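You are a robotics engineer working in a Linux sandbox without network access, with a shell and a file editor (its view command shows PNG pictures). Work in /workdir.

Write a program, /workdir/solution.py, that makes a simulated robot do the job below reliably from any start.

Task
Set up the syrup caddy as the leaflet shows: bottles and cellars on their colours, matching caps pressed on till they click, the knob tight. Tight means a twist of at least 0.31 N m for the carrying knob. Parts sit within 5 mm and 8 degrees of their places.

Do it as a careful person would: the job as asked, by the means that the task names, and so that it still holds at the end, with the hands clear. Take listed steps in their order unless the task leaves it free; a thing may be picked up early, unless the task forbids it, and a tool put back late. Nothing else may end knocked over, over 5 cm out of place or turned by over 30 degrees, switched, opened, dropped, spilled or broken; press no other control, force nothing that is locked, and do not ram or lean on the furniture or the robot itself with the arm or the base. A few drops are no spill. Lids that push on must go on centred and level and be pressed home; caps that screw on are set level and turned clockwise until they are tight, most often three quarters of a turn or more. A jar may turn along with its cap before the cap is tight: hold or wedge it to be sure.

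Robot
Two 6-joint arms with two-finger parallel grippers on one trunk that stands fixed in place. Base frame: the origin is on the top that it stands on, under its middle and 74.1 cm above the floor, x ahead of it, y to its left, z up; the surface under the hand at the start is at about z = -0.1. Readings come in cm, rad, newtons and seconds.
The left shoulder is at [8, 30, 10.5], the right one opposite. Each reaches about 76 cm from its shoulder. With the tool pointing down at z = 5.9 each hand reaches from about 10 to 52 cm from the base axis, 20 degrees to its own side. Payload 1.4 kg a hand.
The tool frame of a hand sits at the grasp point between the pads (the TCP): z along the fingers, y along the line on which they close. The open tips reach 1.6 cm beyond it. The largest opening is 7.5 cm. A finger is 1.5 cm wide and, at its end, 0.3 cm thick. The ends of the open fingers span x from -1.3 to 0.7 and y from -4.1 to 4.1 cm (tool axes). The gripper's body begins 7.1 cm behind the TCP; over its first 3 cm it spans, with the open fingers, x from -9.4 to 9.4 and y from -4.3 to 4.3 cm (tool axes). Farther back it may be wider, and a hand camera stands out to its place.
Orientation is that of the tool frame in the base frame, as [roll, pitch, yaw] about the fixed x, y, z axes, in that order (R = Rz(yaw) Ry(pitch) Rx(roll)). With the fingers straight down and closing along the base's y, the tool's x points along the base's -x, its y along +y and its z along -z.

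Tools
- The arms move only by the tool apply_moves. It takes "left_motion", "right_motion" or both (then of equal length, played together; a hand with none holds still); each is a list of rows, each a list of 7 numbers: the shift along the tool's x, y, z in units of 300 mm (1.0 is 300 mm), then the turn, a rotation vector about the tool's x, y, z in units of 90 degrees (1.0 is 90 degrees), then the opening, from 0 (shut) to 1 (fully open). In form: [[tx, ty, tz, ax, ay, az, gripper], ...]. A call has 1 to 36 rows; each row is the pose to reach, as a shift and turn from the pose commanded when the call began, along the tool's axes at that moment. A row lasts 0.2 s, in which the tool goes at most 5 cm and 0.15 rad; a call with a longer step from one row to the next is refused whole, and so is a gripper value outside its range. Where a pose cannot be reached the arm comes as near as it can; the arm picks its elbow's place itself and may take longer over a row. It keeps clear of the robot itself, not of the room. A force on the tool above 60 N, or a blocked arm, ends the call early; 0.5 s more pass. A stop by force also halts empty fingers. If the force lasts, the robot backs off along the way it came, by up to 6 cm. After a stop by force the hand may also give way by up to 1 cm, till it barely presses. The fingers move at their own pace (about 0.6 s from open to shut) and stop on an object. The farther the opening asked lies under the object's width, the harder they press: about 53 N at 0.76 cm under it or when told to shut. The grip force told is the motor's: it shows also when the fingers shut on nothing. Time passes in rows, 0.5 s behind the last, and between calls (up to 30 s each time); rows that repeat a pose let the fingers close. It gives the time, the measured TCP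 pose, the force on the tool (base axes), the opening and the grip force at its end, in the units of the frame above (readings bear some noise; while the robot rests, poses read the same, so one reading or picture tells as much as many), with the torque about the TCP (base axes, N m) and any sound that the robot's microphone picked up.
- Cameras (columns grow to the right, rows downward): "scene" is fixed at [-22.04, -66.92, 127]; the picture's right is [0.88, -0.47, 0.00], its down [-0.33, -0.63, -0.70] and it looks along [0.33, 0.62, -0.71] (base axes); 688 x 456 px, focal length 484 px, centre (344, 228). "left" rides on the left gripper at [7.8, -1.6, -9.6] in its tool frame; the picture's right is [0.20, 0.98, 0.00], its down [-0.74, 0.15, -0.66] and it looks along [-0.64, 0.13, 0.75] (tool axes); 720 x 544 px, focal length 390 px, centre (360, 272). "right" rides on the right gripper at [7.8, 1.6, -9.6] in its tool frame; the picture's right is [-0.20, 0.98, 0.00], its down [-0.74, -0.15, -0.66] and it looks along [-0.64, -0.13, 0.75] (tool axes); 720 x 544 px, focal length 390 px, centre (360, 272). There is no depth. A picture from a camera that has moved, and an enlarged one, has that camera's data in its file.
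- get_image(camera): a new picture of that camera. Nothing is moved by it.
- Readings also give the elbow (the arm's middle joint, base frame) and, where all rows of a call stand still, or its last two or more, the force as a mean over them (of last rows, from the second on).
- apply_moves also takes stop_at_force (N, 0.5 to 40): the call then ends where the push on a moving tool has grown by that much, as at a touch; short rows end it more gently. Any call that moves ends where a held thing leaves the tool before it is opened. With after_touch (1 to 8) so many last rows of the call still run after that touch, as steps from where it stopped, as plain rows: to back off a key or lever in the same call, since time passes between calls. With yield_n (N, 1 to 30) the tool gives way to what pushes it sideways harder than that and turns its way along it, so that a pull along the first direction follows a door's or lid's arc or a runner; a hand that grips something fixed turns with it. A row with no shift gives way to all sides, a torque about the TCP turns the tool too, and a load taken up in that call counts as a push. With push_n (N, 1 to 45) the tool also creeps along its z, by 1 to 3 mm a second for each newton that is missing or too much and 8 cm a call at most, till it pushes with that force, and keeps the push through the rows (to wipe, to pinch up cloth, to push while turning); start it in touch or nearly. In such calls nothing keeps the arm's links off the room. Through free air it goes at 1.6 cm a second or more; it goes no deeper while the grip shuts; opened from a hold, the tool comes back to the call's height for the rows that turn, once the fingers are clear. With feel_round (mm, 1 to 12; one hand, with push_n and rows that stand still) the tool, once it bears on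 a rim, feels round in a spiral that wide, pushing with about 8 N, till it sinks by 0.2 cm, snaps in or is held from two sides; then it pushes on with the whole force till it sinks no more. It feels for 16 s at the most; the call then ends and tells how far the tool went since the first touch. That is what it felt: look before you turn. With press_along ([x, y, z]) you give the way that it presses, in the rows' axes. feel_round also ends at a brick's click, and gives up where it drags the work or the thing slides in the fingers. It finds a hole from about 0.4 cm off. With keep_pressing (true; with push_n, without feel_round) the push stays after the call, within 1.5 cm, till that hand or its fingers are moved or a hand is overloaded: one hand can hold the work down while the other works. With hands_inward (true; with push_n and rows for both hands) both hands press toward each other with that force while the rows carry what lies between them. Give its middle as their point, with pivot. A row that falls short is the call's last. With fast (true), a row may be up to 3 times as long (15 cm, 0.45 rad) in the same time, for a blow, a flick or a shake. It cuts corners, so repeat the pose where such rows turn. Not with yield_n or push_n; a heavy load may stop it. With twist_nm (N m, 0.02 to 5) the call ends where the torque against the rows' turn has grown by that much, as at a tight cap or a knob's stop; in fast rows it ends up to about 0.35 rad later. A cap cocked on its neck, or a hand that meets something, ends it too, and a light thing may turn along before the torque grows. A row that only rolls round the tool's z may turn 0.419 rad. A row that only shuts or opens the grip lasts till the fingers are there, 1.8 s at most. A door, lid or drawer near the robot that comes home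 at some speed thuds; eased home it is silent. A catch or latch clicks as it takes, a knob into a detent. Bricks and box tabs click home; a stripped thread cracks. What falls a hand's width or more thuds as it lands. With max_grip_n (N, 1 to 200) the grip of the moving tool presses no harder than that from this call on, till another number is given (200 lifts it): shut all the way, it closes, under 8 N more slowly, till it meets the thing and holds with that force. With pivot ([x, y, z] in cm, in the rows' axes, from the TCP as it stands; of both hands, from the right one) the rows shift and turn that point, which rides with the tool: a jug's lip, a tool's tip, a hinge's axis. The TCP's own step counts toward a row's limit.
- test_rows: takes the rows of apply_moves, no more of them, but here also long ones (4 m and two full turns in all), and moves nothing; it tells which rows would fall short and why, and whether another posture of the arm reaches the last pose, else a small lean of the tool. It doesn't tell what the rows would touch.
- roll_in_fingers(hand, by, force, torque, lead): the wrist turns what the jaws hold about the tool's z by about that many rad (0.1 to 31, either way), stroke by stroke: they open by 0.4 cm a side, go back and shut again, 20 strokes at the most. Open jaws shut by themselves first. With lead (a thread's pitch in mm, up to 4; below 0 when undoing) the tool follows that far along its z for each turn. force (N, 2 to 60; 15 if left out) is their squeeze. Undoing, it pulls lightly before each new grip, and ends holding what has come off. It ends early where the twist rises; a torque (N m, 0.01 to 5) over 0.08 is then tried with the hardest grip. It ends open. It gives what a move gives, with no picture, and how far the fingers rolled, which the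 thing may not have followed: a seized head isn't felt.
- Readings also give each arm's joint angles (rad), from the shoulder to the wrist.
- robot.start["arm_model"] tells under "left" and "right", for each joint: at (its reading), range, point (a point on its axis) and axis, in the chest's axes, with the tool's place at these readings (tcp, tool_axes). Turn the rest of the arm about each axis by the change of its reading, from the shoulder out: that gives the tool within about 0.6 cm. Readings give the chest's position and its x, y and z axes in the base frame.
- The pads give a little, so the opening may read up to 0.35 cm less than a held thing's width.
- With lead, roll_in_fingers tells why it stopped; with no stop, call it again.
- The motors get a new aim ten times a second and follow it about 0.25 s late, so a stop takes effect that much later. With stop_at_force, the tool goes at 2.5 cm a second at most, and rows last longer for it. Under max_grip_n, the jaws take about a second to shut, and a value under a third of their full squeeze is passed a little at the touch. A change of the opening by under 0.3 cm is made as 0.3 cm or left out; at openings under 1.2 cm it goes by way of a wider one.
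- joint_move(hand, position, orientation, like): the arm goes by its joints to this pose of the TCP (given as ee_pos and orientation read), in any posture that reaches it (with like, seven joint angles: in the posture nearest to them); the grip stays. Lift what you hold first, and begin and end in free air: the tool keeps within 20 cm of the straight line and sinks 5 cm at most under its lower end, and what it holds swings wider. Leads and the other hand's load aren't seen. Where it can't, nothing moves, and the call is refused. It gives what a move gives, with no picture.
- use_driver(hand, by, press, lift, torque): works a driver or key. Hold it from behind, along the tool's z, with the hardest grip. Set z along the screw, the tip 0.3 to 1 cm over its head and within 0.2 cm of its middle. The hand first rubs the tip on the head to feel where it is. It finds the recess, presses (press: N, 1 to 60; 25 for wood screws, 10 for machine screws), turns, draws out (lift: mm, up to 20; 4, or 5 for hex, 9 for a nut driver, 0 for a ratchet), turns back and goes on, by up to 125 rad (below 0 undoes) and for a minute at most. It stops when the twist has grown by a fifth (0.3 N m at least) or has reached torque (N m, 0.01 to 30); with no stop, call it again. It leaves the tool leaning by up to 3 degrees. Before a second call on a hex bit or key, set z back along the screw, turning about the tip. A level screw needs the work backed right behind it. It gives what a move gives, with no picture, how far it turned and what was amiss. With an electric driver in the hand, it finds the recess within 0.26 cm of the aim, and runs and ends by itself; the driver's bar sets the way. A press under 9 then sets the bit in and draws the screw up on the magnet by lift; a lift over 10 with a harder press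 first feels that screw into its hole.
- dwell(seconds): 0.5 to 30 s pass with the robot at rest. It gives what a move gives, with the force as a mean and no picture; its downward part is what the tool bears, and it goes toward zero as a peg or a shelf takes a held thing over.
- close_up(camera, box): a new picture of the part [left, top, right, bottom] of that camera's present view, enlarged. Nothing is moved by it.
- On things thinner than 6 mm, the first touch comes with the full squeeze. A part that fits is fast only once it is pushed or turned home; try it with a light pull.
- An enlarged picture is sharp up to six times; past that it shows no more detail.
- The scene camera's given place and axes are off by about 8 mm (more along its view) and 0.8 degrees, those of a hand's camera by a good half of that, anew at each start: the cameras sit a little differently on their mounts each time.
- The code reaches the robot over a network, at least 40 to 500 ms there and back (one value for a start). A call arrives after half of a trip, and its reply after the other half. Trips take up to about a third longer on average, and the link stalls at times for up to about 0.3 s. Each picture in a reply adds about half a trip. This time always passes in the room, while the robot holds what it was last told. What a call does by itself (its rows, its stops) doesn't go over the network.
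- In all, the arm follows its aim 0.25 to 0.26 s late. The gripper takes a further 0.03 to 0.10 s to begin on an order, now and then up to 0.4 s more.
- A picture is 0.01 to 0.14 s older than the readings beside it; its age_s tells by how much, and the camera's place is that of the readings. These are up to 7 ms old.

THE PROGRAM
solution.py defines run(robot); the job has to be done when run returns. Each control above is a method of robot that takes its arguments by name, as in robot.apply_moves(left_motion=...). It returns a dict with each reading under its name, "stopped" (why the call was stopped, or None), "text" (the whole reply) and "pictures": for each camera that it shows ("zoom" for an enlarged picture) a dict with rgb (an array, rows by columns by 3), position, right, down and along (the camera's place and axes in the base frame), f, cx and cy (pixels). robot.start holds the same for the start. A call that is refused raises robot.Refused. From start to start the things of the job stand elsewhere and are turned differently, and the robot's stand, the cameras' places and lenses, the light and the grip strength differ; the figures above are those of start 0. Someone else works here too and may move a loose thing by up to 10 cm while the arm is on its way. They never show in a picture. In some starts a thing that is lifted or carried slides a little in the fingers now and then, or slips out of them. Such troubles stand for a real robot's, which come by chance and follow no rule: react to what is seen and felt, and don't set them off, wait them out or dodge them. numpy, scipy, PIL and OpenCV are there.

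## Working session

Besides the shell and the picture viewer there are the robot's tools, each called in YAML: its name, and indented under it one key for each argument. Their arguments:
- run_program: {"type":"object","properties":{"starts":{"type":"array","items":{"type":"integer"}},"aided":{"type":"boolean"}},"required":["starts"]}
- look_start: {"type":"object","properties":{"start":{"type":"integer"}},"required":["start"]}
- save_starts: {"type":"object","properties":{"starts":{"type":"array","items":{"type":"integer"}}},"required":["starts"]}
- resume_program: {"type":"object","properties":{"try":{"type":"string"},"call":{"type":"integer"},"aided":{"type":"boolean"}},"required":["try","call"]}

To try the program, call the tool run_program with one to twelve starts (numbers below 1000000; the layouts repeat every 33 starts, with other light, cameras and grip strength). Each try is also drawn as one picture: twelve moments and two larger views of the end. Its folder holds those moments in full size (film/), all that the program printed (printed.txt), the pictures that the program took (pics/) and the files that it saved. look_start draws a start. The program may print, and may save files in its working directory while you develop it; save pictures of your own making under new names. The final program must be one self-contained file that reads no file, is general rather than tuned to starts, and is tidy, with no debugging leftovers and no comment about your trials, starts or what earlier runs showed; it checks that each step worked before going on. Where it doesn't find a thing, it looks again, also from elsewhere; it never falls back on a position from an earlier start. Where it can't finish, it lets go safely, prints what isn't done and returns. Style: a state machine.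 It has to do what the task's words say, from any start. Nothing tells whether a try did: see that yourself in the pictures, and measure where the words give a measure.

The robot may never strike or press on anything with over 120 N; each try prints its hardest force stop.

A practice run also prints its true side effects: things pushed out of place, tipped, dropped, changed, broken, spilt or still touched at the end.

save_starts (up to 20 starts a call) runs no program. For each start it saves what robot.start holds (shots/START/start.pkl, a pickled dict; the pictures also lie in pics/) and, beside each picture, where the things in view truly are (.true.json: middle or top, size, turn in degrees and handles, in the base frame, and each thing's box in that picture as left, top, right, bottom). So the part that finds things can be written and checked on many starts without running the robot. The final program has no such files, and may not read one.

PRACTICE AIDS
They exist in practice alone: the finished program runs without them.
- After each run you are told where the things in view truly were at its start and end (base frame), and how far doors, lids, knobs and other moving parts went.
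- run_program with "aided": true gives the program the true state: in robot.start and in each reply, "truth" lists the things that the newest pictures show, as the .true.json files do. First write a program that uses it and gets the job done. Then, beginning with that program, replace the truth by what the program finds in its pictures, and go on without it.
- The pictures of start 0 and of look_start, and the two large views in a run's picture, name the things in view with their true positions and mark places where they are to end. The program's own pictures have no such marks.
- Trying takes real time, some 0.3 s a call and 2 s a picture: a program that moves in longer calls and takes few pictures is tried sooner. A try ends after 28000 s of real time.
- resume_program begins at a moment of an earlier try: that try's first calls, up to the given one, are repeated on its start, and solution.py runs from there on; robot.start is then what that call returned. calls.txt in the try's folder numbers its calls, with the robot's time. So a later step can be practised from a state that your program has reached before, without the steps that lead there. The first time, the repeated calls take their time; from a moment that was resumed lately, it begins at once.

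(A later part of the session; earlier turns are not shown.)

```bash
cd /workdir/dev; cat p4_scene.py
```

```text
from p3_calib import *  # DEV


# --------------------------------------------------------------- the scene

class Thing:
    """One part of the caddy. Its landmark is None while it is held or not found."""

    def __init__(self, name, shape, rest=TRAY_FLOOR, unevenness=(0.03, 0.15)):
        self.name, self.shape, self.rest, self.unevenness = name, shape, rest, unevenness
        self.rim = TRAY_RIMS[not name.endswith(("cap", "bottle", "cellar"))]
        self.parts = [self]                         # the things that it is made of
        self.mark, self.held = None, False
        self.last_seen = None                       # where it was when it got lost
        self.placed, self.fastened = False, False   # on the caddy; screwed tight or clicked home there

    @property
    def pose(self):
        return self.mark.pose

    def rests_at(self, pose, shifted, turned, unevenness=None):
        """From now on it is expected at the pose, give or take so many cm and degrees on the level."""
        height, lean = unevenness or self.unevenness
        self.mark, self.held = Landmark(pose, spread((shifted, shifted, height), (lean, lean, turned))), False

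    def lose(self, pose):
        self.mark, self.held, self.placed, self.last_seen = None, False, False, pose


def make_things():
    """The caddy's base, its plate and the other parts, the easiest to tell apart first."""
    return ([Thing("caddy", caddy_shape(), BASE_HEIGHT, (0.02, 0.05)),
             Thing("guide plate", plate_shape(), TRAY_RIBS, (0.25, 2.0))]
            + [Thing(colour + " cap", cap_shape(colour)) for colour in PAINT]
            + [Thing(colour + " bottle", bottle_shape(colour)) for colour in PAINT]
            + [Thing("knob", knob_shape()), Thing("sign", sign_shape(), unevenness=(0.05, 2.0)),
               Thing("short spacer", spacer_shape(SHORT_SPACER)), Thing("long spacer", spacer_shape(LONG_SPACER)),
               Thing("black cellar", cellar_shape()), Thing("white cellar", cellar_shape())])


class Chart:
    """What several shots show on level planes over the table."""

    STEP, CORNER, SIZE = 0.17, np.array([8.0, -66.0]), (330, 750)

    def __init__(self, shots):
        self.shots, self.maps = [(shot, shot.view.free(shot.own_hand())) for shot in shots], {}
        self.xy = np.moveaxis(np.indices(self.SIZE), 0, -1) * self.STEP + self.CORNER

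    def blur(self, image, cm):
        return cv2.GaussianBlur(image, (0, 0), cm / self.STEP)

    def ring_response(self, image, r):
        """How well the image's edges run round each point at this radius."""
        dy, dx = np.gradient(self.blur(image, 0.7 * self.STEP), axis=(0, 1))
        power = (dx * dx + dy * dy).sum(-1) + (1.5 + 0.007 * image.sum(-1)) ** 2
        offset = np.arange(-int(r / self.STEP) - 2, int(r / self.STEP) + 3)
        place = offset[None] + 1j * offset[:, None]
        ring = np.exp(-(np.abs(place) - r / self.STEP) ** 2 / 0.8)
        ring = ring / ring.sum() * np.exp(2j * np.angle(place))
        return (cv2.filter2D((dx * dx - dy * dy).sum(-1) / power, -1, ring.real)
                + cv2.filter2D(2 * (dx * dy).sum(-1) / power, -1, ring.imag))

    def response(self, image, paint, r):
        if paint in PAINT:
            return has_paint(image, *PAINT[paint]).astype(np.float32)
        if paint:
            grey = image.mean(-1)
            return np.clip(3 * (grey - self.blur(grey, 0.6)) / (grey + 30), 0, 1)
        return self.ring_response(image, r)

    def clue_map(self, clue):
        if clue not in self.maps:
            paint, r, z = clue
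            total, weights = np.zeros((2,) + self.SIZE, np.float32)
            for shot, free in self.shots:
                camera = shot.camera()
                xy = self.xy + r * unit(camera[:2, 3] - self.xy) if paint and r else self.xy
                unturn = inverse(camera)
                points = xy @ unturn[:3, :2].T + unturn[:3, 2] * z + unturn[:3, 3]
                uv = shot.view.project(points).astype(np.float32)
                pixel = (points * points).sum(-1) / (shot.view.f * max(camera[2, 3] - z, 1.0))
                weight = cv2.remap(free, uv, None, cv2.INTER_LINEAR) * np.minimum(0.15 / pixel, 1) ** 2
                if weight.max() < 0.1:
                    continue
                part = ndimage.find_objects((weight > 0.03).astype(int))[0]
                image = shot.view.sample(uv[part])
                if min(image.shape[:2]) > 8:
                    total[part] += weight[part] * cv2.dilate(self.response(image, paint, r), np.ones((3, 3)))
                    weights[part] += weight[part]
            mean = total / (weights + 0.15)
            if paint:
                mean = self.blur(mean ** 2, 0.2) - self.blur(mean ** 2, 2.0) if r else self.blur(mean ** 2, 0.7)
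            self.maps[clue] = mean
        return self.maps[clue]

    def candidates(self, clues, symmetry, z, taken=(), count=8):
        """The most likely poses of a thing with these clues that stands at this height, outside the taken circles."""
        best, heading = np.full(self.SIZE, -1.0, np.float32), np.zeros(self.SIZE)
        for yaw in np.arange(0, max(symmetry, 0.01), 3 * DEG):
            score = 0
            for (paint, r, height), at in clues:
                row, column = apply(turn(2, yaw), at)[:2] / self.STEP
                score += cv2.warpAffine(self.clue_map((paint, r, round(z + height, 2))),
                                        np.array([[1, 0, -column], [0, 1, -row]]), self.SIZE[::-1])
            heading[score > best], best = yaw, np.maximum(best, score)
        poses = []
        for centre, radius in taken:
            best[np.linalg.norm(self.xy - centre, axis=-1) < radius] = -1
        for _ in range(count):
            k = np.unravel_index(best.argmax(), self.SIZE)
            if best[k] > 0.12 * len(clues):
                poses.append(shift(*self.xy[k], z) @ turn(2, heading[k]))
            best[np.linalg.norm(self.xy - self.xy[k], axis=-1) < 1.5] = -1
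        return poses


class Scene:
    """The things on the table, kept up to date from the shots."""

    GOOD = 0.55     # the share of a shape's edges that has to show

    def __init__(self, start):
        self.calibration = Calibration(start)
        things = make_things()
        self.things = {thing.name: thing for thing in things}
        self.caddy, self.plate = things[:2]
        self.caddy.placed, self.caddy.rim = True, None
        self.adrift = False     # the caddy, with all on it, is not where it was

    def resting(self):
        return [thing for thing in self.things.values() if thing.mark]

    def missing(self):
        return [thing for thing in self.things.values() if not thing.mark and not thing.held]

    def assembly(self):
        return [thing for thing in self.resting() if thing.placed]

    def whole(self):
        """The caddy and all on it, as one thing."""
        shape = Group([(thing.shape, inverse(self.caddy.pose) @ thing.pose) for thing in self.assembly()])
        whole = Thing("caddy", shape, BASE_HEIGHT, self.caddy.unevenness)
        whole.parts = self.assembly()
        return whole

    def blockers(self, shot, skip=(), extra=()):
        unturn = inverse(shot.camera())
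        return [shot.own_hand(), *extra] + [(thing.shape, unturn @ thing.pose, 0.12)
                                            for thing in self.resting() if thing not in skip]

    def unhidden(self, eye, points):
        """Which points are not behind any thing; points within a thing count as its own."""
        clear = np.ones(len(points), bool)
        for thing in self.resting():
            local = apply(inverse(thing.pose), np.vstack([points, eye]))
            clear &= ~thing.shape.hides(local[-1], local[:-1], 0.0) | (thing.shape.distance(local[:-1]) < 0.05)
        return clear

    def match(self, shot, thing, pose, covariance, reach, extra=()):
        """Fit a thing near a pose (in the table's frame); None if too little of it can show there."""
        view, shape = shot.view, thing.shape
        pose = inverse(shot.camera()) @ pose
        distance = np.linalg.norm(apply(pose, shape.middle))
        if distance > 55 or not view.inside(view.project(apply(pose, shape.corners))).any():
            return None
        blockers = self.blockers(shot, thing.parts, extra)
        if len(view.outline(shape, pose, blockers)) < 30:
            return None
        step = max(2.0 * distance / view.f, reach / 8)
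        yaw = min(3 * np.sqrt(covariance[5, 5]), 0.2) if shape.symmetry else 0
        offsets = grid(step, reach, reach, yaw=yaw, lever=shape.high[:2].max())
        fit = view.locate(shape, pose, blockers, covariance, offsets, step)
        return fit if fit.seen >= 25 else None

    def follow(self, shot, extra=()):
        """Find the caddy and all on it as one body, so that its hidden parts keep up when it has slid; then each."""
        old, whole = self.caddy.pose, self.whole()
        stayed = self.match(shot, whole, old, spread(0.03, 0.1), 0.0, extra)
        slid = self.match(shot, whole, old, spread((0.6, 0.6, 0.05), (0.15, 0.15, 3)), 1.2, extra)
        trace("follow", *[f and (f.seen, round(float(f.quality), 2), to_vector(inverse(old) @ shot.camera() @ f.pose) / np.r_[1, 1, 1, DEG, DEG, DEG]) for f in (stayed, slid)])  # DEV
        if stayed and slid and slid.seen > 100 and slid.quality > max(0.5, stayed.quality):
            motion = upright(shot.camera() @ slid.pose, 0) @ inverse(upright(old, 0))
            if np.linalg.norm(apply(motion @ old - old, whole.shape.corners), axis=1).max() > 0.3:
                trace("SLID")  # DEV
                self.unsettle(motion=motion)
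        return self.observe(shot, self.assembly(), extra)

    def observe(self, shot, things=None, extra=()):
        """Find known things in a shot and learn from them; gives the fits of those that should show."""
        fits, accepted = {}, {}
        for thing in self.resting() if things is None else things:
            doubt = self.calibration.doubt(shot, thing.mark)
            reach = np.clip(2.5 * np.sqrt(doubt[0, 0] + doubt[1, 1]) + 0.2, 0.35, 1.5)
            fit = self.match(shot, thing, thing.pose, doubt + spread((0.15, 0.15, 0.02), 0.15), reach, extra)
            if fit is None:
                continue
            fits[thing] = fit
            if fit.quality > self.GOOD:
                expected = inverse(shot.camera()) @ thing.pose
                moved = np.linalg.norm((inverse(expected) @ fit.pose)[:2, 3]) > 0.2
                if moved and self.calibration.surprise(fit, expected, doubt) > 30:
                    trace("renewed", thing.name, (inverse(expected) @ fit.pose)[:3, 3], fit.quality)  # DEV
                    if fit.quality < 0.7 or fit.seen < 50:
                        continue
                    thing.rests_at(thing.pose, 0.5, 3)
                accepted[thing.mark] = fit
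        self.calibration.add(shot, accepted)
        return fits

    def review(self, fits, wanted=None):
        """Give up the places of things that should show in a shot and do not; True if all is as it was."""
        lost = [thing for thing, fit in fits.items() if not thing.placed
                and (fit.quality < 0.45 if thing is wanted else fit.quality < 0.3 and fit.seen > 60)]
        for thing in lost:
            thing.lose(thing.pose)
        members = [fit for thing, fit in fits.items() if thing.placed]
        seen = sum(fit.seen for fit in members)
        self.adrift |= seen > 120 and sum(fit.seen * fit.quality for fit in members) < 0.4 * seen
        trace("review", [(t.name, f.seen, round(float(f.quality), 2)) for t, f in fits.items() if f.quality < 0.6], seen, seen and sum(fit.seen * fit.quality for fit in members) / seen)  # DEV
        return not self.adrift and not lost

    def support(self, thing, pose, shots):
        """How well the shots bear out that the thing is at about this pose, and the pose they give."""
        height, lean = thing.unevenness
        covariance = spread((0.5, 0.5, height + 0.15), (lean + 0.5, lean + 0.5, 3))
        fits = [(shot, self.match(shot, thing, pose, covariance, 0.6)) for shot in shots]
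        fits = [(shot.camera() @ fit.pose, fit) for shot, fit in fits if fit]
        weights = np.array([fit.seen * fit.quality ** 3 for _, fit in fits])
        if weights.sum() < 1:
            return 0.0, pose
        mean = weights @ np.array([to_vector(inverse(pose) @ place) for place, _ in fits]) / weights.sum()
        score = weights.sum() / (sum(fit.seen * fit.quality ** 2 for _, fit in fits) + 10)
        return score, pose @ from_vector(mean)

    def find(self, thing, chart):
        """Search the chart for a thing; gives its pose or None."""
        taken = [(other.pose[:2, 3], other.shape.high[:2].min() + min(thing.shape.high[1], 1.0))
                 for other in self.resting() if other not in thing.parts]
        shots = [shot for shot, _ in chart.shots]
        results = [(0.0, None, 0.0)]
        for z in dict.fromkeys([thing.rest] if thing.last_seen is None else [thing.rest, TRAY_FLOOR, 0.0]):
            for pose in chart.candidates(thing.shape.clues, thing.shape.symmetry, z, taken):
                if results[-1][0] < 0.72:
                    results.append((*self.support(thing, pose, shots), z))
        trace("find", thing.name, [(round(float(r[0]), 2), r[1][:2, 3].round(1).tolist()) for r in results[1:]])  # DEV
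        score, pose, z = max(results, key=lambda result: result[0])
        return upright(pose, z) if score > self.GOOD else None

    def sight_caddy(self, shot):
        """Find the bare caddy in one shot, however poorly the arm is known, and learn from it."""
        caddy, view, camera = self.caddy, shot.view, shot.camera()
        best = Fit(None)
        for pose in Chart([shot]).candidates(caddy.shape.clues, 2 * np.pi, BASE_HEIGHT, count=3):
            fit = Fit(inverse(camera) @ pose)
            for reach in (22, 12, 5):
                fit = view.fit(caddy.shape, fit.pose, [shot.own_hand()], spread(3, 8), reach=reach)
            best = fit if fit.seen >= 100 and fit.quality > best.quality else best
        trace("sight caddy", best.quality, best.seen)  # DEV
        if best.quality < 0.65 or lean_of(camera @ best.pose) > 15 * DEG:
            return False
        if not caddy.mark or self.calibration.surprise(best, inverse(camera) @ caddy.pose,
                                                       self.calibration.doubt(shot, caddy.mark)) > 30:
            trace("new caddy mark", (camera @ best.pose)[:3, 3])  # DEV
            caddy.rests_at(upright(camera @ best.pose, BASE_HEIGHT), 5, 15)
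        self.calibration.add(shot, {caddy.mark: best})
        return True

    def find_assembly(self, shots):
        """Search the shots for the caddy with all that is on it."""
        pose = self.find(self.whole(), Chart(shots))
        self.adrift = pose is None
        if not self.adrift:
            trace("assembly", pose[:2, 3], yaw_of(pose) / DEG, true_of("caddy"))  # DEV
            self.unsettle(0.4, 3.0, pose @ inverse(upright(self.caddy.pose, BASE_HEIGHT)))
            for shot in shots:
                self.observe(shot, self.assembly())

    def find_load(self, shot, thing, pose):
        """Fit a held thing that was at this pose in the tool frame; it may have slid or swung between the pads."""
        view, expected = shot.view, inverse(shot.model.eye()) @ pose
        firm = self.match(shot, thing, shot.camera() @ expected, spread(0.1, (0.7, 0.7, 1.5)), 0.4)
        if firm is None:
            return None
        pad = inverse(pose) @ shift(*PAD)
        loose = adjoint(pad) @ spread((0.6, 0.1, 0.8), (0.7, 8.0, 1.5)) @ adjoint(pad).T
        offsets = pad @ grid(0.15, x=1.2, z=1.5, pitch=16 * DEG, lever=thing.shape.reach) @ inverse(pad)
        slid = view.locate(thing.shape, expected, self.blockers(shot), loose, offsets, 0.15)
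        trace("in hand", *[(f.seen, round(float(f.quality), 2), to_vector(inverse(expected @ pad) @ f.pose @ pad) / np.r_[1, 1, 1, DEG, DEG, DEG]) for f in (firm, slid)], true_of(thing.name))  # DEV
        return slid if slid.seen > 0.6 * firm.seen and slid.quality > max(firm.quality + 0.08, self.GOOD) else firm

    def brightness(self, thing, shots):
        """How light the near side of a cellar looks."""
        levels = []
        for shot in shots:
            camera = shot.camera()
            bearing = np.arctan2(*(camera[:2, 3] - thing.pose[:2, 3])[::-1])
            side = [(1.55 * np.cos(bearing + a), 1.55 * np.sin(bearing + a), z)
                    for a in (-0.6, -0.3, 0, 0.3, 0.6) for z in (1.5, 2.5, 3.5, 4.5)]
            points = apply(inverse(camera), thing.pose[:3, 3] + side)
            points = points[shot.view.visible(points, self.blockers(shot, [thing]))]
            if len(points):
                levels.extend(shot.view.sample(shot.view.project(points)[None])[0].mean(1))
        return np.median(levels) if levels else np.nan

    def search_table(self, things, shots):
        """Search the shots for things that are not known, and learn from those that are found."""
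        chart, found = Chart(shots), []
        for thing in things:
            pose = self.find(thing, chart)
            if pose is not None:
                thing.rests_at(pose, 0.4, 3, None if thing.last_seen is None else (0.3, thing.unevenness[1] + 0.5))
                found.append(thing)
        dark, light = self.things["black cellar"], self.things["white cellar"]
        if (dark in found or light in found) and all(cellar.mark and not cellar.placed for cellar in (dark, light)):
            if self.brightness(dark, shots) > self.brightness(light, shots):
                dark.mark, light.mark = light.mark, dark.mark
            trace("cellars", [self.brightness(t, shots) for t in (dark, light) if t.mark])  # DEV
        for shot in shots:
            self.observe(shot, found)

    def unsettle(self, shifted=0.12, turned=1.0, motion=np.eye(4)):
        """The caddy was touched: it and all on it may have moved a little, or by this motion."""
        for thing in self.assembly():
            thing.rests_at(motion @ thing.pose, shifted, turned, None if thing is self.caddy else (0.05, 0.5))
```

```bash
cd /workdir/dev; cat p5_arm.py; cat p6_plan.py
```

```text
from p4_scene import *  # DEV


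# ---------------------------------------------------------------- the arms

class Trouble(Exception):
    """A step did not work; the job looks at the table again and goes on from what it finds."""


class Arm:
    """Moves one arm by its joint angles, and knows what it holds."""

    ROW_UNITS = np.r_[[30.0] * 3, [np.pi / 2] * 3]
    STIFFNESS = np.array([80.0, 80.0, 80.0, 10.0, 10.0, 10.0])  # N m per rad
    SIDESTEP = np.array([0.6, 0, 0, 0, 0.8, 0.8]) * DEG         # takes up the friction of the level joints

    def __init__(self, robot, hand, model):
        self.robot, self.hand, self.model, self.chain = robot, hand, model, model.chain
        self.reply = robot.start
        self.aim, self.astray = self.joints(), True     # the joint angles commanded; whether they are only a guess
        self.opening = FULL_OPENING
        self.load, self.load_pose = None, None          # the thing in the fingers, and its pose in the tool frame
        self.news = ""                                  # all that the robot has told since the last part was taken

    def joints(self):
        return self.chain.solve(read_pose(self.reply, self.hand))

    def lag(self):
        return self.aim - self.joints()

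    def tool(self):
        return self.model.tool(self.joints(), self.lag())

    def width(self):
        return self.reply[self.hand + "_gripper_width"]

    def force(self): return np.array(self.reply[self.hand + "_force"])  # DEV
    def twist(self):
        """The torque (N m) with which a clockwise turn about the vertical is resisted."""
        return self.reply[self.hand + "_ft_torque"][2]

    def shoot(self):
        picture = self.robot.get_image(camera=self.hand)["pictures"][self.hand]
        keep(self, picture)  # DEV
        return Shot(picture, self.model, self.aim, self.width())

    def play(self, path, **options):
        """Command these joint angles, a row each; gives the reason if the robot ended the motion early."""
        path = self.chain.within(path, 0.003)
        while len(path):
            moves = to_vector(inverse(self.chain.forward(self.aim)) @ self.chain.forward(path[:36]))
            count = np.argmax(np.r_[np.linalg.norm(moves[:, 3:], axis=1) > 2.7, True])
            rows = np.c_[moves[:count] / self.ROW_UNITS, np.full(count, self.opening / FULL_OPENING)]
            self.reply = self.robot.apply_moves(**{self.hand + "_motion": rows.tolist()}, **options)
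            heard(self)  # DEV
            self.news += self.reply["text"]
            if self.reply["stopped"] or "out of reach" in self.reply["text"]:
                self.aim, self.astray = self.joints(), True
                return self.reply["stopped"] or "the %s arm fell short" % self.hand
            self.aim, path = path[count - 1], path[count:]
        return None

    def rows(self, nodes, pace):
        """Rows from the present aim through the nodes, at most pace cm a row, easing in and out."""
        nodes = np.vstack([self.aim, nodes])
        at = np.linspace(0, len(nodes) - 1, 8 * len(nodes) - 7)
        dense = np.array([np.interp(at, np.arange(len(nodes)), joint) for joint in nodes.T]).T
        poses = self.chain.forward(dense)
        moves = to_vector(inverse(poses[:-1]) @ poses[1:])
        length = np.maximum(np.linalg.norm(moves[:, :3], axis=1), 30 * np.linalg.norm(moves[:, 3:], axis=1)) + 1e-6
        gone = np.cumsum(length) - length / 2
        pace = np.minimum(np.repeat(np.broadcast_to(pace, len(nodes) - 1), 8), 4.0)
        rows = np.r_[0, np.cumsum(length / np.minimum(pace, np.sqrt(0.1 + 2 * np.minimum(gone, length.sum() - gone))))]
        ticks = np.linspace(0, rows[-1], int(rows[-1]) + 2)[1:]
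        return np.array([np.interp(ticks, rows, joint) for joint in dense.T]).T

    def move(self, nodes, pace):
        stop = self.play(self.rows(nodes, pace))
        if stop:
            raise Trouble(stop)

    def line(self, T, start, end):
        """The joint angles along a vertical line, from so far above T to so far above it."""
        return self.model.joints_for(shift(z=np.linspace(start, end, int(abs(end - start)) + 2)) @ T)

    def pressing(self, path, force):
        """The aims at which the soft joints follow the path while the pads press straight down with this force."""
        nudged = np.asarray(path)[:, None] + np.vstack([np.zeros(6), 1e-4 * np.eye(6)])
        metres = apply(self.chain.forward(nudged), PAD)[..., 2] / 100
        return path - force * (metres[:, 1:] - metres[:, :1]) / 1e-4 / self.STIFFNESS

    def restate_aim(self):
        """After a stop the robot's aim is not known exactly: give it anew, in free air."""
        q = self.chain.within(self.joints(), 0.03)
        T = self.chain.forward(q)
        self.reply = self.robot.joint_move(hand=self.hand, position=T[:3, 3].tolist(),
                                           orientation=Rotation.from_matrix(T[:3, :3]).as_euler("xyz").tolist(),
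                                           like=self.reply[self.hand + "_joint angles"])
        heard(self)  # DEV
        self.aim, self.astray = q, False

    def miss(self, T, point):
        return apply(self.tool(), point) - apply(T, point)

    def settle(self, T, point, tolerance, tries=5):
        """Come down to T, always the same way, till the point on the tool is where it should be on the level."""
        path = self.line(T, 0.7, 0)
        lag = np.clip(self.lag(), -0.1, 0.1)
        for k in range(tries):
            miss = self.miss(T, point)
            trace("   settle", miss, self.lag() / DEG)  # DEV
            if np.hypot(*miss[:2]) < tolerance and abs(miss[2]) < 0.2:
                break
            lag = lag + (self.lag() - lag) / max(k, 1) * (k > 0)
            self.move(np.vstack([path[0] + self.SIDESTEP, path[-1]]) + lag, (0.7, 0.3))

    def open(self, opening):
        self.opening, self.load = min(opening, FULL_OPENING), None
        self.play([self.aim])

    def grip(self, width, force):
        self.opening = max(width - 1.0, 0.0)
        self.play([self.aim] * 3, max_grip_n=force)
from p5_arm import *  # DEV


# ---------------------------------------------------------------- planning

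class Step:
    """One part of the leaflet: its seat in the frame of the part that takes it, and how it gets there."""

    def __init__(self, name, mate, seat, gates, play, grips, slide=0.0, finish=None):
        self.name, self.mate, self.seat = name, mate, shift(*seat)
        # The heights over the seat at which it meets its mate, and at which it has only so much play.
        self.mouth, self.gate, self.play = gates[0] - seat[2], gates[-1] - seat[2], play
        self.grips = grips      # height and width of each way to hold it, and the side if that matters
        self.slide = slide      # how far it may slide down the post by itself
        self.finish = finish    # how it is fastened on its seat: "screw" or "press"


POST = (POST_TOP, POST_SHOULDER)
SYRUPS = ("green", "blue", "red", "yellow")
STEPS = [
    Step("short spacer", "caddy", (0, 0, 0), POST, 0.06, [(1.6, 2.6), (2.1, 2.6)], slide=7.0),
    Step("guide plate", "caddy", (0, 0, SHORT_SPACER), POST, 0.04, [(2.0, 2.6)], slide=4.0),
    *[Step(colour + " cellar", "guide plate", (*SPOTS[colour], -SHORT_SPACER), [PLATE_THICKNESS], 0.12,
           [(4.9, 3.0), (6.6, 2.7)]) for colour in ("black", "white")],
    Step("long spacer", "caddy", (0, 0, SHORT_SPACER + PLATE_HUB), POST, 0.06, [(4.5, 2.6)], slide=2.0),
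    Step("knob", "caddy", (0, 0, KNOB_SEAT), [POST_TOP], 0.06, [(2.7, 3.6)], finish="screw"),
    *[Step(colour + " bottle", "guide plate", (*SPOTS[colour], -SHORT_SPACER), [PLATE_THICKNESS], 0.1,
           [(6.0, 4.6), (9.1, 2.9)]) for colour in SYRUPS],
    *[Step(colour + " cap", colour + " bottle", (0, 0, CAP_SEAT), [BOTTLE_HEIGHT], 0.08,
           [(1.2, 3.8), (1.6, 3.8)], finish="press") for colour in SYRUPS],
    Step("sign", "caddy", (0, SLOT_Y, 0), [SLOT_TOP], 0.08, [(6.2, 0.4, 0), (6.9, 0.4, 0), (6.2, 6.0, 90)]),
]

HOVER = 1.0         # how far over its first gate a part is lined up
SLACK = 1.5         # how much wider than a part the fingers open
STROKE = 60 * DEG   # how far the knob is turned with one grip
SIGN_LEAN = 7 * DEG


def grip_pose(height, yaw, tilt):
    """The tool in the frame of an upright thing that it holds at this height."""
    return shift(z=height) @ hand_turn(yaw, tilt) @ shift(*-PAD)


class Grasp:
    """How an arm takes a part and sets it in: the tool's poses in the part's frame and in its seat's."""

    def __init__(self, score, arm=None, width=None, taking=None, setting=None, clear=None, slide=None):
        self.score, self.arm, self.width, self.taking, self.setting = score, arm, width, taking, setting
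        self.clear = clear      # the rise that takes the open fingers clear of the part
        self.slide = slide      # the height over the seat at which the fingers have to let go
        self.relay = None       # where the part is to be set down on the way, for another grasp


def capsule(a, b, radius):
    """An obstacle round a stretch: the corners of its box, and a function for the distance from it."""
    return np.minimum(a, b) - radius, np.maximum(a, b) + radius, lambda points: from_stretch(points, a, b) - radius


def column(pose, radius, top):
    """The room round a pose where a thing may be. It counts as a narrow gap, so that an arm can get out of it."""
    def distance(points):
        away = np.maximum(np.linalg.norm(points[:, :2] - pose[:2, 3], axis=1) - radius, points[:, 2] - top)
        return np.maximum(away, 0.94 + 0.06 * away)

    return np.r_[pose[:2, 3] - radius, 0], np.r_[pose[:2, 3] + radius, top], distance


def body(shape, pose):
    """A shape as an obstacle."""
    corners = apply(pose, shape.corners)
    return corners.min(0), corners.max(0), lambda points: shape.distance(apply(inverse(pose), points))


class Planner:
    """Finds postures and paths that keep clear of the things, the other arm and what stands round them."""

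    FAR = 4.0       # clearances beyond this are all alike

    def __init__(self, scene, arms, start):
        self.scene, self.arms = scene, arms
        self.random = np.random.default_rng(0)
        self.views = {arm: View(start["pictures"][arm.hand]) for arm in arms}
        # Until the table is surveyed the hands stay high and near: planes, with the allowed side positive.
        self.walls = np.array([(0, 0, 1, -16.5), (-1, 0, 0, 42), (0, -1, 0, 46), (0, 1, 0, 48)], float)
        self.footprints = collections.defaultdict(list)     # where things have stood, by the rim of their tray
        self.trays, self.bare = [], []                      # the trays' outlines; spots where the table is bare
        self.parked = {}                                    # the posture in which each arm waits
        self.failed = collections.defaultdict(list)         # for each step, the grasps that ran into trouble

    def fence(self):
        """Keep to the room over the things: the leaflet stands behind them, and anything may lie beside them."""
        for thing in self.scene.resting():
            strayed = not thing.placed and thing.pose[2, 3] < TRAY_FLOOR / 2
            rim = None if thing.placed or strayed else thing.rim
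            self.footprints[rim].extend(apply(thing.pose, thing.shape.corners)[:, :2])
            self.bare += [thing.pose[:2, 3]] * int(strayed)
        everything = np.vstack(list(self.footprints.values()))
        behind = [np.r_[-x, -y, 0.36, 2.5 - offset] / 1.06 for x, y, offset in ConvexHull(everything).equations if x > 0.8]
        self.walls = np.array(behind + [(0, -1, 0, max(46, everything[:, 1].max() + 14)),
                                        (0, 1, 0, max(48, 16 - everything[:, 1].min()))])
        self.trays = [(ConvexHull(points).equations, rim) for rim, points in self.footprints.items() if rim]

    def off_trays(self, points):
        """How far the points lie outside the things of each tray."""
        return [(points[:, :2] @ edges[:, :2].T + edges[:, 2]).max(1) for edges, _ in self.trays]

    def ground(self, points):
        """How high the ground may be: a tray's floor among its things, its rim round them, cloths farther out."""
        heights = [np.interp(away, (0.1, 0.7, 5, 12), (TRAY_FLOOR, rim, rim, 5))
                   for away, (_, rim) in zip(self.off_trays(points), self.trays)]
        heights += [np.interp(np.linalg.norm(points[:, :2] - spot, axis=1), (4, 12), (0, 5)) for spot in self.bare]
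        return np.min(heights, 0) if heights else 0.0

    def obstacles(self, ignore):
        """The walls, the ground and the things; a thing that is not where it was may be anywhere near there."""
        far = np.full(3, 999)
        found = [(-far, far, lambda points: (self.walls[:, :3] @ points.T + self.walls[:, 3:]).min(0)),
                 (-far, np.r_[far[:2], 3], lambda points: points[:, 2] - self.ground(points) + 0.6)]
        found += [body(thing.shape, thing.pose) for thing in self.scene.resting() if thing is not ignore]
        found += [column(thing.last_seen, 10 + thing.shape.high[0], thing.shape.high[2] + 1.5)
                  for thing in self.scene.missing() if thing.last_seen is not None]
        return found + [column(thing.pose, 10 + thing.shape.high[0], thing.shape.high[2] + thing.pose[2, 3])
                        for thing in self.scene.assembly() if self.scene.adrift]

    def robot_parts(self, arm, parked):
        """The trunk, the arms' feet and the other arm, each with the berth that the robot gives it."""
        found = [capsule((0, 0, 0), (-20, 0, 50), 5.3), capsule((0, 0, 0), (0, 0, 0), 7.3)]
        for other in self.arms:
            foot = other.chain.foot
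            found += [capsule(foot + (0, -9, 0.3), foot + (0, 9, 0.3), 5.1),
                      capsule(foot, foot + 9 * UP, 5.0 if other is arm else 7.0)]
            if other is not arm:
                *joints, tool = other.chain.frames(self.parked[other] if parked else other.aim)
                at = [frame[:3, 3] for frame in joints] + list(apply(tool, [(-3.5, 0, -6), (8.6, 0, -10.5)]))
                found += [capsule(at[0], at[1], 7.5), capsule(at[1], at[2], 6.5), capsule(at[2], at[3], 6.5),
                          capsule(at[3], at[5], 5.5), capsule(at[4], at[4], 11.0)]
        return found

    def hand(self, arm, opening, spacing):
        """Spheres (x, y, z, radius) in the tool frame that cover the hand with its motor, camera and load."""
        skin = hand_shape(round(opening or max(arm.width(), arm.opening), 1)).skin(spacing)
        if arm.load and not opening:
            skin = np.vstack([skin, apply(arm.load_pose, arm.load.shape.skin(spacing))])
        camera = apply(arm.model.mount, (0, 0, -1.1))
        return np.vstack([np.linspace((-4.4, 0, -10, 2.9), (-4.4, 0, -17.5, 2.9), 4), np.r_[camera, 1.9],
                          np.linspace((-1.5, 0, -12, 1), np.r_[camera, 1], 6), np.c_[skin, np.zeros(len(skin))]])

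    def gaps(self, frames, hand, obstacles):
        """The least gaps between the obstacles and the forearm and hand."""
        elbow, pitch, centre = (frame[:, :3, 3] for frame in frames[1:4])
        points = np.hstack([apply(frames[4], hand[:, :3]), np.linspace(pitch, elbow, 6, False, axis=1),
                            np.linspace(centre, pitch, 2, False, axis=1)])
        radii, gaps = np.r_[hand[:, 3], np.full(8, 3.8)], np.full(len(points), self.FAR)
        planar = points.swapaxes(1, 2).copy()
        lows, highs = planar - (radii + self.FAR), planar + (radii + self.FAR)
        low, high = lows.min(2), highs.max(2)
        for lowest, highest, distance in obstacles:
            poses = np.flatnonzero(((low < highest) & (high > lowest)).all(1))
            near = ((lows[poses] < highest[:, None]) & (highs[poses] > lowest[:, None])).all(1)
            if near.any():
                away = np.full(near.shape, np.inf)
                away[near] = distance(points[poses][near])
                gaps[poses] = np.minimum(gaps[poses], (away - radii).min(1))
        return gaps

    def own_gaps(self, arm, q, opening=None):
        """The least gaps to the robot itself, which goes by its readings."""
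        frames, hand = arm.chain.frames(q), self.hand(arm, opening, 3.0)
        upper_arm = from_stretch(apply(frames[4], hand[:, :3]), frames[0][:, None, :3, 3], frames[1][:, None, :3, 3])
        return np.minimum(self.gaps(frames, hand, self.robot_parts(arm, parked=bool(opening))),
                          (upper_arm - hand[:, 3]).min(1) - 4.4)

    def clearance(self, arm, q, opening=None, ignore=None):
        """The least gap round the arm at each of these joint angles.

        With an opening given, it is for a later time, when the hand is empty and the other arm is parked."""
        hand, obstacles = self.hand(arm, opening, 1.1), self.obstacles(ignore)
        gaps = [np.minimum(self.gaps(arm.model.frames(batch), hand, obstacles), self.own_gaps(arm, batch, opening))
                for batch in np.array_split(np.reshape(q, (-1, 6)), np.size(q) // 900 + 1)]
        return np.concatenate(gaps).reshape(np.shape(q)[:-1])

    def rise(self, arm, height, pace=1.5):
        """Go straight up from the present aim, as far as the joints and the robot's body allow."""
        path = arm.line(arm.model.tool(arm.aim), 0, height)
        path = path + arm.aim - path[0]
        room = np.c_[arm.model.room(path), self.own_gaps(arm, path) - 0.5]
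        allowed = np.cumprod((room[1:] > np.minimum(room[0], 0)).all(1)).sum()
        arm.move(path[:allowed + 1], pace)

    def route(self, arm, goal):
        """Joint angles from the arm's aim to the goal, and the clearance at each; None if there is no way."""
        nodes, checked = np.array([arm.aim, goal]), {}
        ends = self.clearance(arm, nodes)
        ends = np.minimum(0.8 * ends, ends - 0.1)

        def free(path, gaps, berth):
            away = np.linalg.norm((path[:, None] - nodes[:2]) * JOINT_LEVERS, axis=-1)
            return gaps >= np.minimum((ends + 0.02 * berth ** 2 * away).min(1), berth)

        def climb(q, berth):
            for _ in range(10):
                steps = arm.chain.within(q + 3.0 * unit(self.random.normal(size=(40, 6))) / JOINT_LEVERS, 0.08)
                gaps = self.clearance(arm, steps)
                q = steps[np.where(free(steps, gaps - 0.2, berth), 9 + arm.chain.forward(steps)[:, 2, 3], gaps).argmax()]
                yield q

        vias = np.vstack([arm.line(arm.model.tool(q), 0, 19)[4::4] for q in nodes])
        for count, berth in ((40, 2.0), (160, 2.0), (400, 1.7), (800, 1.4), (900, 1.0)):
            vias = arm.chain.within(vias, 0.08)
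            nodes = np.vstack([nodes, vias[free(vias, self.clearance(arm, vias), berth)]])
            lengths = np.linalg.norm((nodes[:, None] - nodes) * JOINT_LEVERS, axis=-1)
            costs = 3 + lengths + lengths ** 2 * len(nodes) / 2000   # among many nodes, short legs are the safer bet
            for leg, result in checked.items():
                costs[leg] *= free(*result, berth).all()
            while len(checked) < 15 + count / 3:
                before = dijkstra(costs, indices=0, return_predecessors=True)[1]
                order = [1]
                while before[order[0]] >= 0:
                    order.insert(0, before[order[0]])
                legs = list(zip(order, order[1:]))
                if not legs:
                    break
                leg = max(set(legs) - set(checked), key=lambda leg: lengths[leg], default=None)
                if leg is None:
                    return [np.concatenate(part) for part in zip(*[checked[leg] for leg in legs])]
                path = np.linspace(*nodes[list(leg)], int(lengths[leg] / 1.5) + 2)[1:]
                checked[leg] = path, self.clearance(arm, path)
                costs[leg] *= free(*checked[leg], berth).all()
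            postures = arm.aim + self.random.uniform(-0.5, 1.5, (count, 1)).clip(0, 1) * (goal - arm.aim)
            nudges = shift(*self.random.normal((0, 0, 6), 6, (count, 3)).T * self.random.uniform(0.3, 1.3, count))
            vias = arm.chain.solve(nudges @ arm.chain.forward(postures)) + self.random.normal(0, 0.04, (count, 6))
            vias = np.vstack([vias, *climb(arm.aim, berth - 0.3), *climb(goal, berth - 0.3)])
        return None

    def try_travel(self, arm, goal):
        route = self.route(arm, goal)
        if route:
            arm.move(route[0], np.clip(1.3 * ndimage.minimum_filter1d(route[1], 3), 1.0, 4.0))
        return bool(route)

    def travel(self, arm, goal):
        if not self.try_travel(arm, goal):
            raise Trouble("there is no free way for the %s arm" % arm.hand)

    def park(self, arm):
        """Draw the arm back and swing it out of the other one's way."""
        outward = np.sign(arm.chain.foot[1]) * np.linspace(50, -20, 8) * DEG
        poses = shift(*arm.chain.foot) @ turn(2, outward) @ shift(19, 0, 23) @ hand_turn(0, 25 * DEG)
        postures = arm.chain.solve(poses)
        self.parked[arm] = postures[np.minimum(self.clearance(arm, postures), 2.5).argmax()]
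        if np.abs(self.parked[arm] - arm.aim).max() > 0.1:
            self.travel(arm, self.parked[arm])
        if arm.astray:
            arm.restate_aim()

    def sight(self, arm, cameras, points, distance):
        """How well each camera pose shows each point, as far as the hand leaves the view free."""
        view, local = self.views[arm], apply(inverse(cameras), points)
        free = view.free((hand_shape(round(arm.width(), 1)), inverse(arm.model.eye()), 0.4))
        uv = np.clip(view.project(local), 0, view.size - 1).astype(int)
        shown = free[uv[..., 1], uv[..., 0]] * view.inside(uv, 15)
        away = np.linalg.norm(local, axis=-1)
        steep = (cameras[:, None, 2, 3] - points[:, 2]) / away
        return shown * np.minimum(distance / away, 1) ** 2 * np.clip(steep / 0.7, 0, 1) ** 2

    def look(self, arm, points, weights, distance, earlier=()):
        """Take a shot of as much of the points as can be, from another side than the earlier shots."""
        postures = self.random.uniform((-1.9, -1.2, 0.5, 0.6, -1.0, -1.9), (1.9, 1.0, 2.6, 1.45, 1.0, 1.9), (90000, 6))
        tools = arm.chain.forward(postures + arm.model.errors[:6])
        within = ((tools[:, :, 3] @ self.walls.T).min(1) > 3.5) & (np.abs(tools[:, 2, 3] - 19) < 11)
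        postures, cameras = postures[within], tools[within] @ arm.model.mount
        merit = 1 - 0.0012 * np.linalg.norm((postures - arm.aim) * JOINT_LEVERS, axis=1)
        for shot in earlier:
            apart = (cameras - shot.camera()) ** 2
            merit *= 1 - 0.35 * (np.exp(-apart[:, :, 3].sum(1) / 200) + np.exp(-apart[:, :, :3].sum((1, 2)) / 2))
        some = points[self.random.choice(len(points), 24, p=weights / weights.sum())]
        order = np.argsort(-merit * self.sight(arm, cameras, some, distance).sum(1))[:300]
        order = order[(self.clearance(arm, postures[order]) > 2.2) & (arm.model.room(postures[order]) > 0.03)][:25]
        cameras = arm.model.tool(postures[order]) @ arm.model.eye()
        scores = [merit[k] * (sight * self.scene.unhidden(camera[:3, 3], points)) @ weights
                  for k, camera, sight in zip(order, cameras, self.sight(arm, cameras, points, distance))]
        for k in np.argsort(scores)[::-1][:3]:
            if scores[k] > 0 and self.try_travel(arm, postures[order[k]]):
                return arm.shoot()
        raise Trouble("the %s hand's camera cannot get a view" % arm.hand)

    def rate(self, arm, poses, heights, opening, thing):
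        """How well the open hand can stand at each height over each pose."""
        q = arm.model.joints_for(shift(z=heights) @ poses[..., None, :, :])
        room = arm.model.room(q)
        gaps, usable = np.full(room.shape, -9.0), room.min(-1) > 0.02
        if usable.any():
            gaps[usable] = self.clearance(arm, q[usable], opening, thing)
        return (np.interp(gaps, (-9, 0.2, 0.3, 0.7, 1.5), (-99, -10, -2, -0.4, 0)) + 3 * np.minimum(room - 0.12, 0)
                - 0.3 * np.abs(q[..., 4]) - 0.04 * np.abs(q[..., 5]))

    def screened(self, arm, poses, point):
        """How much the things on the caddy stand between the hand's camera, at each pose, and a point."""
        cameras = apply(poses, arm.model.mount[:3, 3])[..., None, :]
        sight = point + np.linspace(0.15, 0.8, 8)[:, None] * (cameras - point)
        gaps = [thing.shape.distance(apply(inverse(thing.pose), sight)) for thing in self.scene.assembly()]
        return np.interp(np.min(gaps, (0, -1)), (0, 1.5), (0.8, 0))

    def grasp(self, step, thing, seat):
        """The best way to take a thing and set it on this seat."""
        best = Grasp(-99)
        tilts = np.arange(-40, 54, 4) * DEG
        awkward = np.interp(tilts / DEG, (-40, -12, -4, 10, 52), (3.0, 1.5, 0.25, 0.0, 0.75))
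        symmetry = 2 * np.pi if thing.placed else thing.shape.symmetry
        for (rank, (height, width, *side)), arm in itertools.product(enumerate(step.grips), self.arms):
            if best.score > -0.5 * rank:
                break
            yaws = (side[0] + np.array([0, 180]) if side else np.arange(0, 360, 7.5)) * DEG
            grips = grip_pose(height, yaws, tilts[:, None])
            clear = thing.shape.high[2] - height + 2.0
            heights = np.linspace(0, step.mouth + HOVER, int(step.mouth / 1.5) + 3)
            taking = self.rate(arm, thing.pose @ grips, np.linspace(0, clear, 4), width + SLACK, thing).min(-1)
            if taking.max() < max(best.score, -9):
                continue
            setting = self.rate(arm, seat @ grips, heights, width + SLACK, thing)
            setting = np.minimum.accumulate(setting[..., ::-1], -1)[..., ::-1] - 0.08 * heights
            setting = setting[..., heights <= step.slide]
            slides, setting = heights[setting.argmax(-1)], setting.max(-1)
            if step.finish == "screw":
                setting = np.min([np.roll(setting, k, 1) for k in range(round(STROKE / yaws[1]) + 1)], 0)
            if step.seat[:2, 3].any() and not thing.placed:
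                lined_up = shift(z=heights[-1]) @ seat
                setting -= self.screened(arm, lined_up @ grips, apply(lined_up, thing.shape.middle))
            for failed in self.failed[step.name]:
                taking -= 0.7 * (failed.arm is arm) * np.exp(-((grips - failed.taking) ** 2).sum((2, 3)) / 0.4)
                setting -= 0.7 * (failed.arm is arm) * np.exp(-((grips - failed.setting) ** 2).sum((2, 3)) / 0.4)
            scores = taking[:, :, None] + setting[:, None, :] - awkward[:, None, None] - 0.5 * rank
            if symmetry:
                scores -= 99 * (np.abs(wrap(yaws[:, None] - yaws, symmetry)) > 0.01)
            t, a, b = np.unravel_index(scores.argmax(), scores.shape)
            if scores[t, a, b] > best.score:
                best = Grasp(scores[t, a, b], arm, width, grips[t, a], grips[t, b], clear, slides[t, b])
                best.note = '%s rank %d score %.2f tilt %d take %.2f set %.2f slide %.1f' % (arm.hand, rank, best.score, round(tilts[t] / DEG), taking[t, a], setting[t, b], slides[t, b])  # DEV
        return best

    def free_spots(self):
        """Places on the bare table in front of the caddy, well away from the trays."""
        x, y = self.scene.caddy.pose[:2, 3]
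        points = np.array(list(itertools.product(np.arange(20, max(x, 21), 3), y + np.arange(-4, 5, 4), [0.5])))
        gaps = np.min([thing.shape.distance(apply(inverse(thing.pose), points)) for thing in self.scene.resting()]
                      + [away - 4 for away in self.off_trays(points)], 0)
        return [shift(*points[k, :2]) for k in np.argsort(np.abs(gaps - 7))[:3] if gaps[k] > 4]

    def plan(self, step, thing):
        """The grasp for a step; where no good one leads straight to the seat, a part that stands goes by a relay."""
        seat = thing.pose if thing.placed else self.scene.things[step.mate].pose @ step.seat
        best, mark = self.grasp(step, thing, seat), thing.mark
        if best.score < -3 and not thing.placed and not thing.shape.symmetry:
            leg = Step(step.name, None, (0, 0, 0), [1.0], 0.0, step.grips)
            for spot in self.free_spots():
                self.bare.append(spot[:2, 3])
                first = self.grasp(leg, thing, spot)
                thing.rests_at(spot, 0.1, 1)
                first.score = min(first.score, self.grasp(step, thing, seat).score) - 1.5
                first.relay, thing.mark = spot, mark
                best = max(best, first, key=lambda grasp: grasp.score)
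        if best.score < -7:
            raise Trouble("no hand can take the %s to its place" % thing.name)
        return best
```

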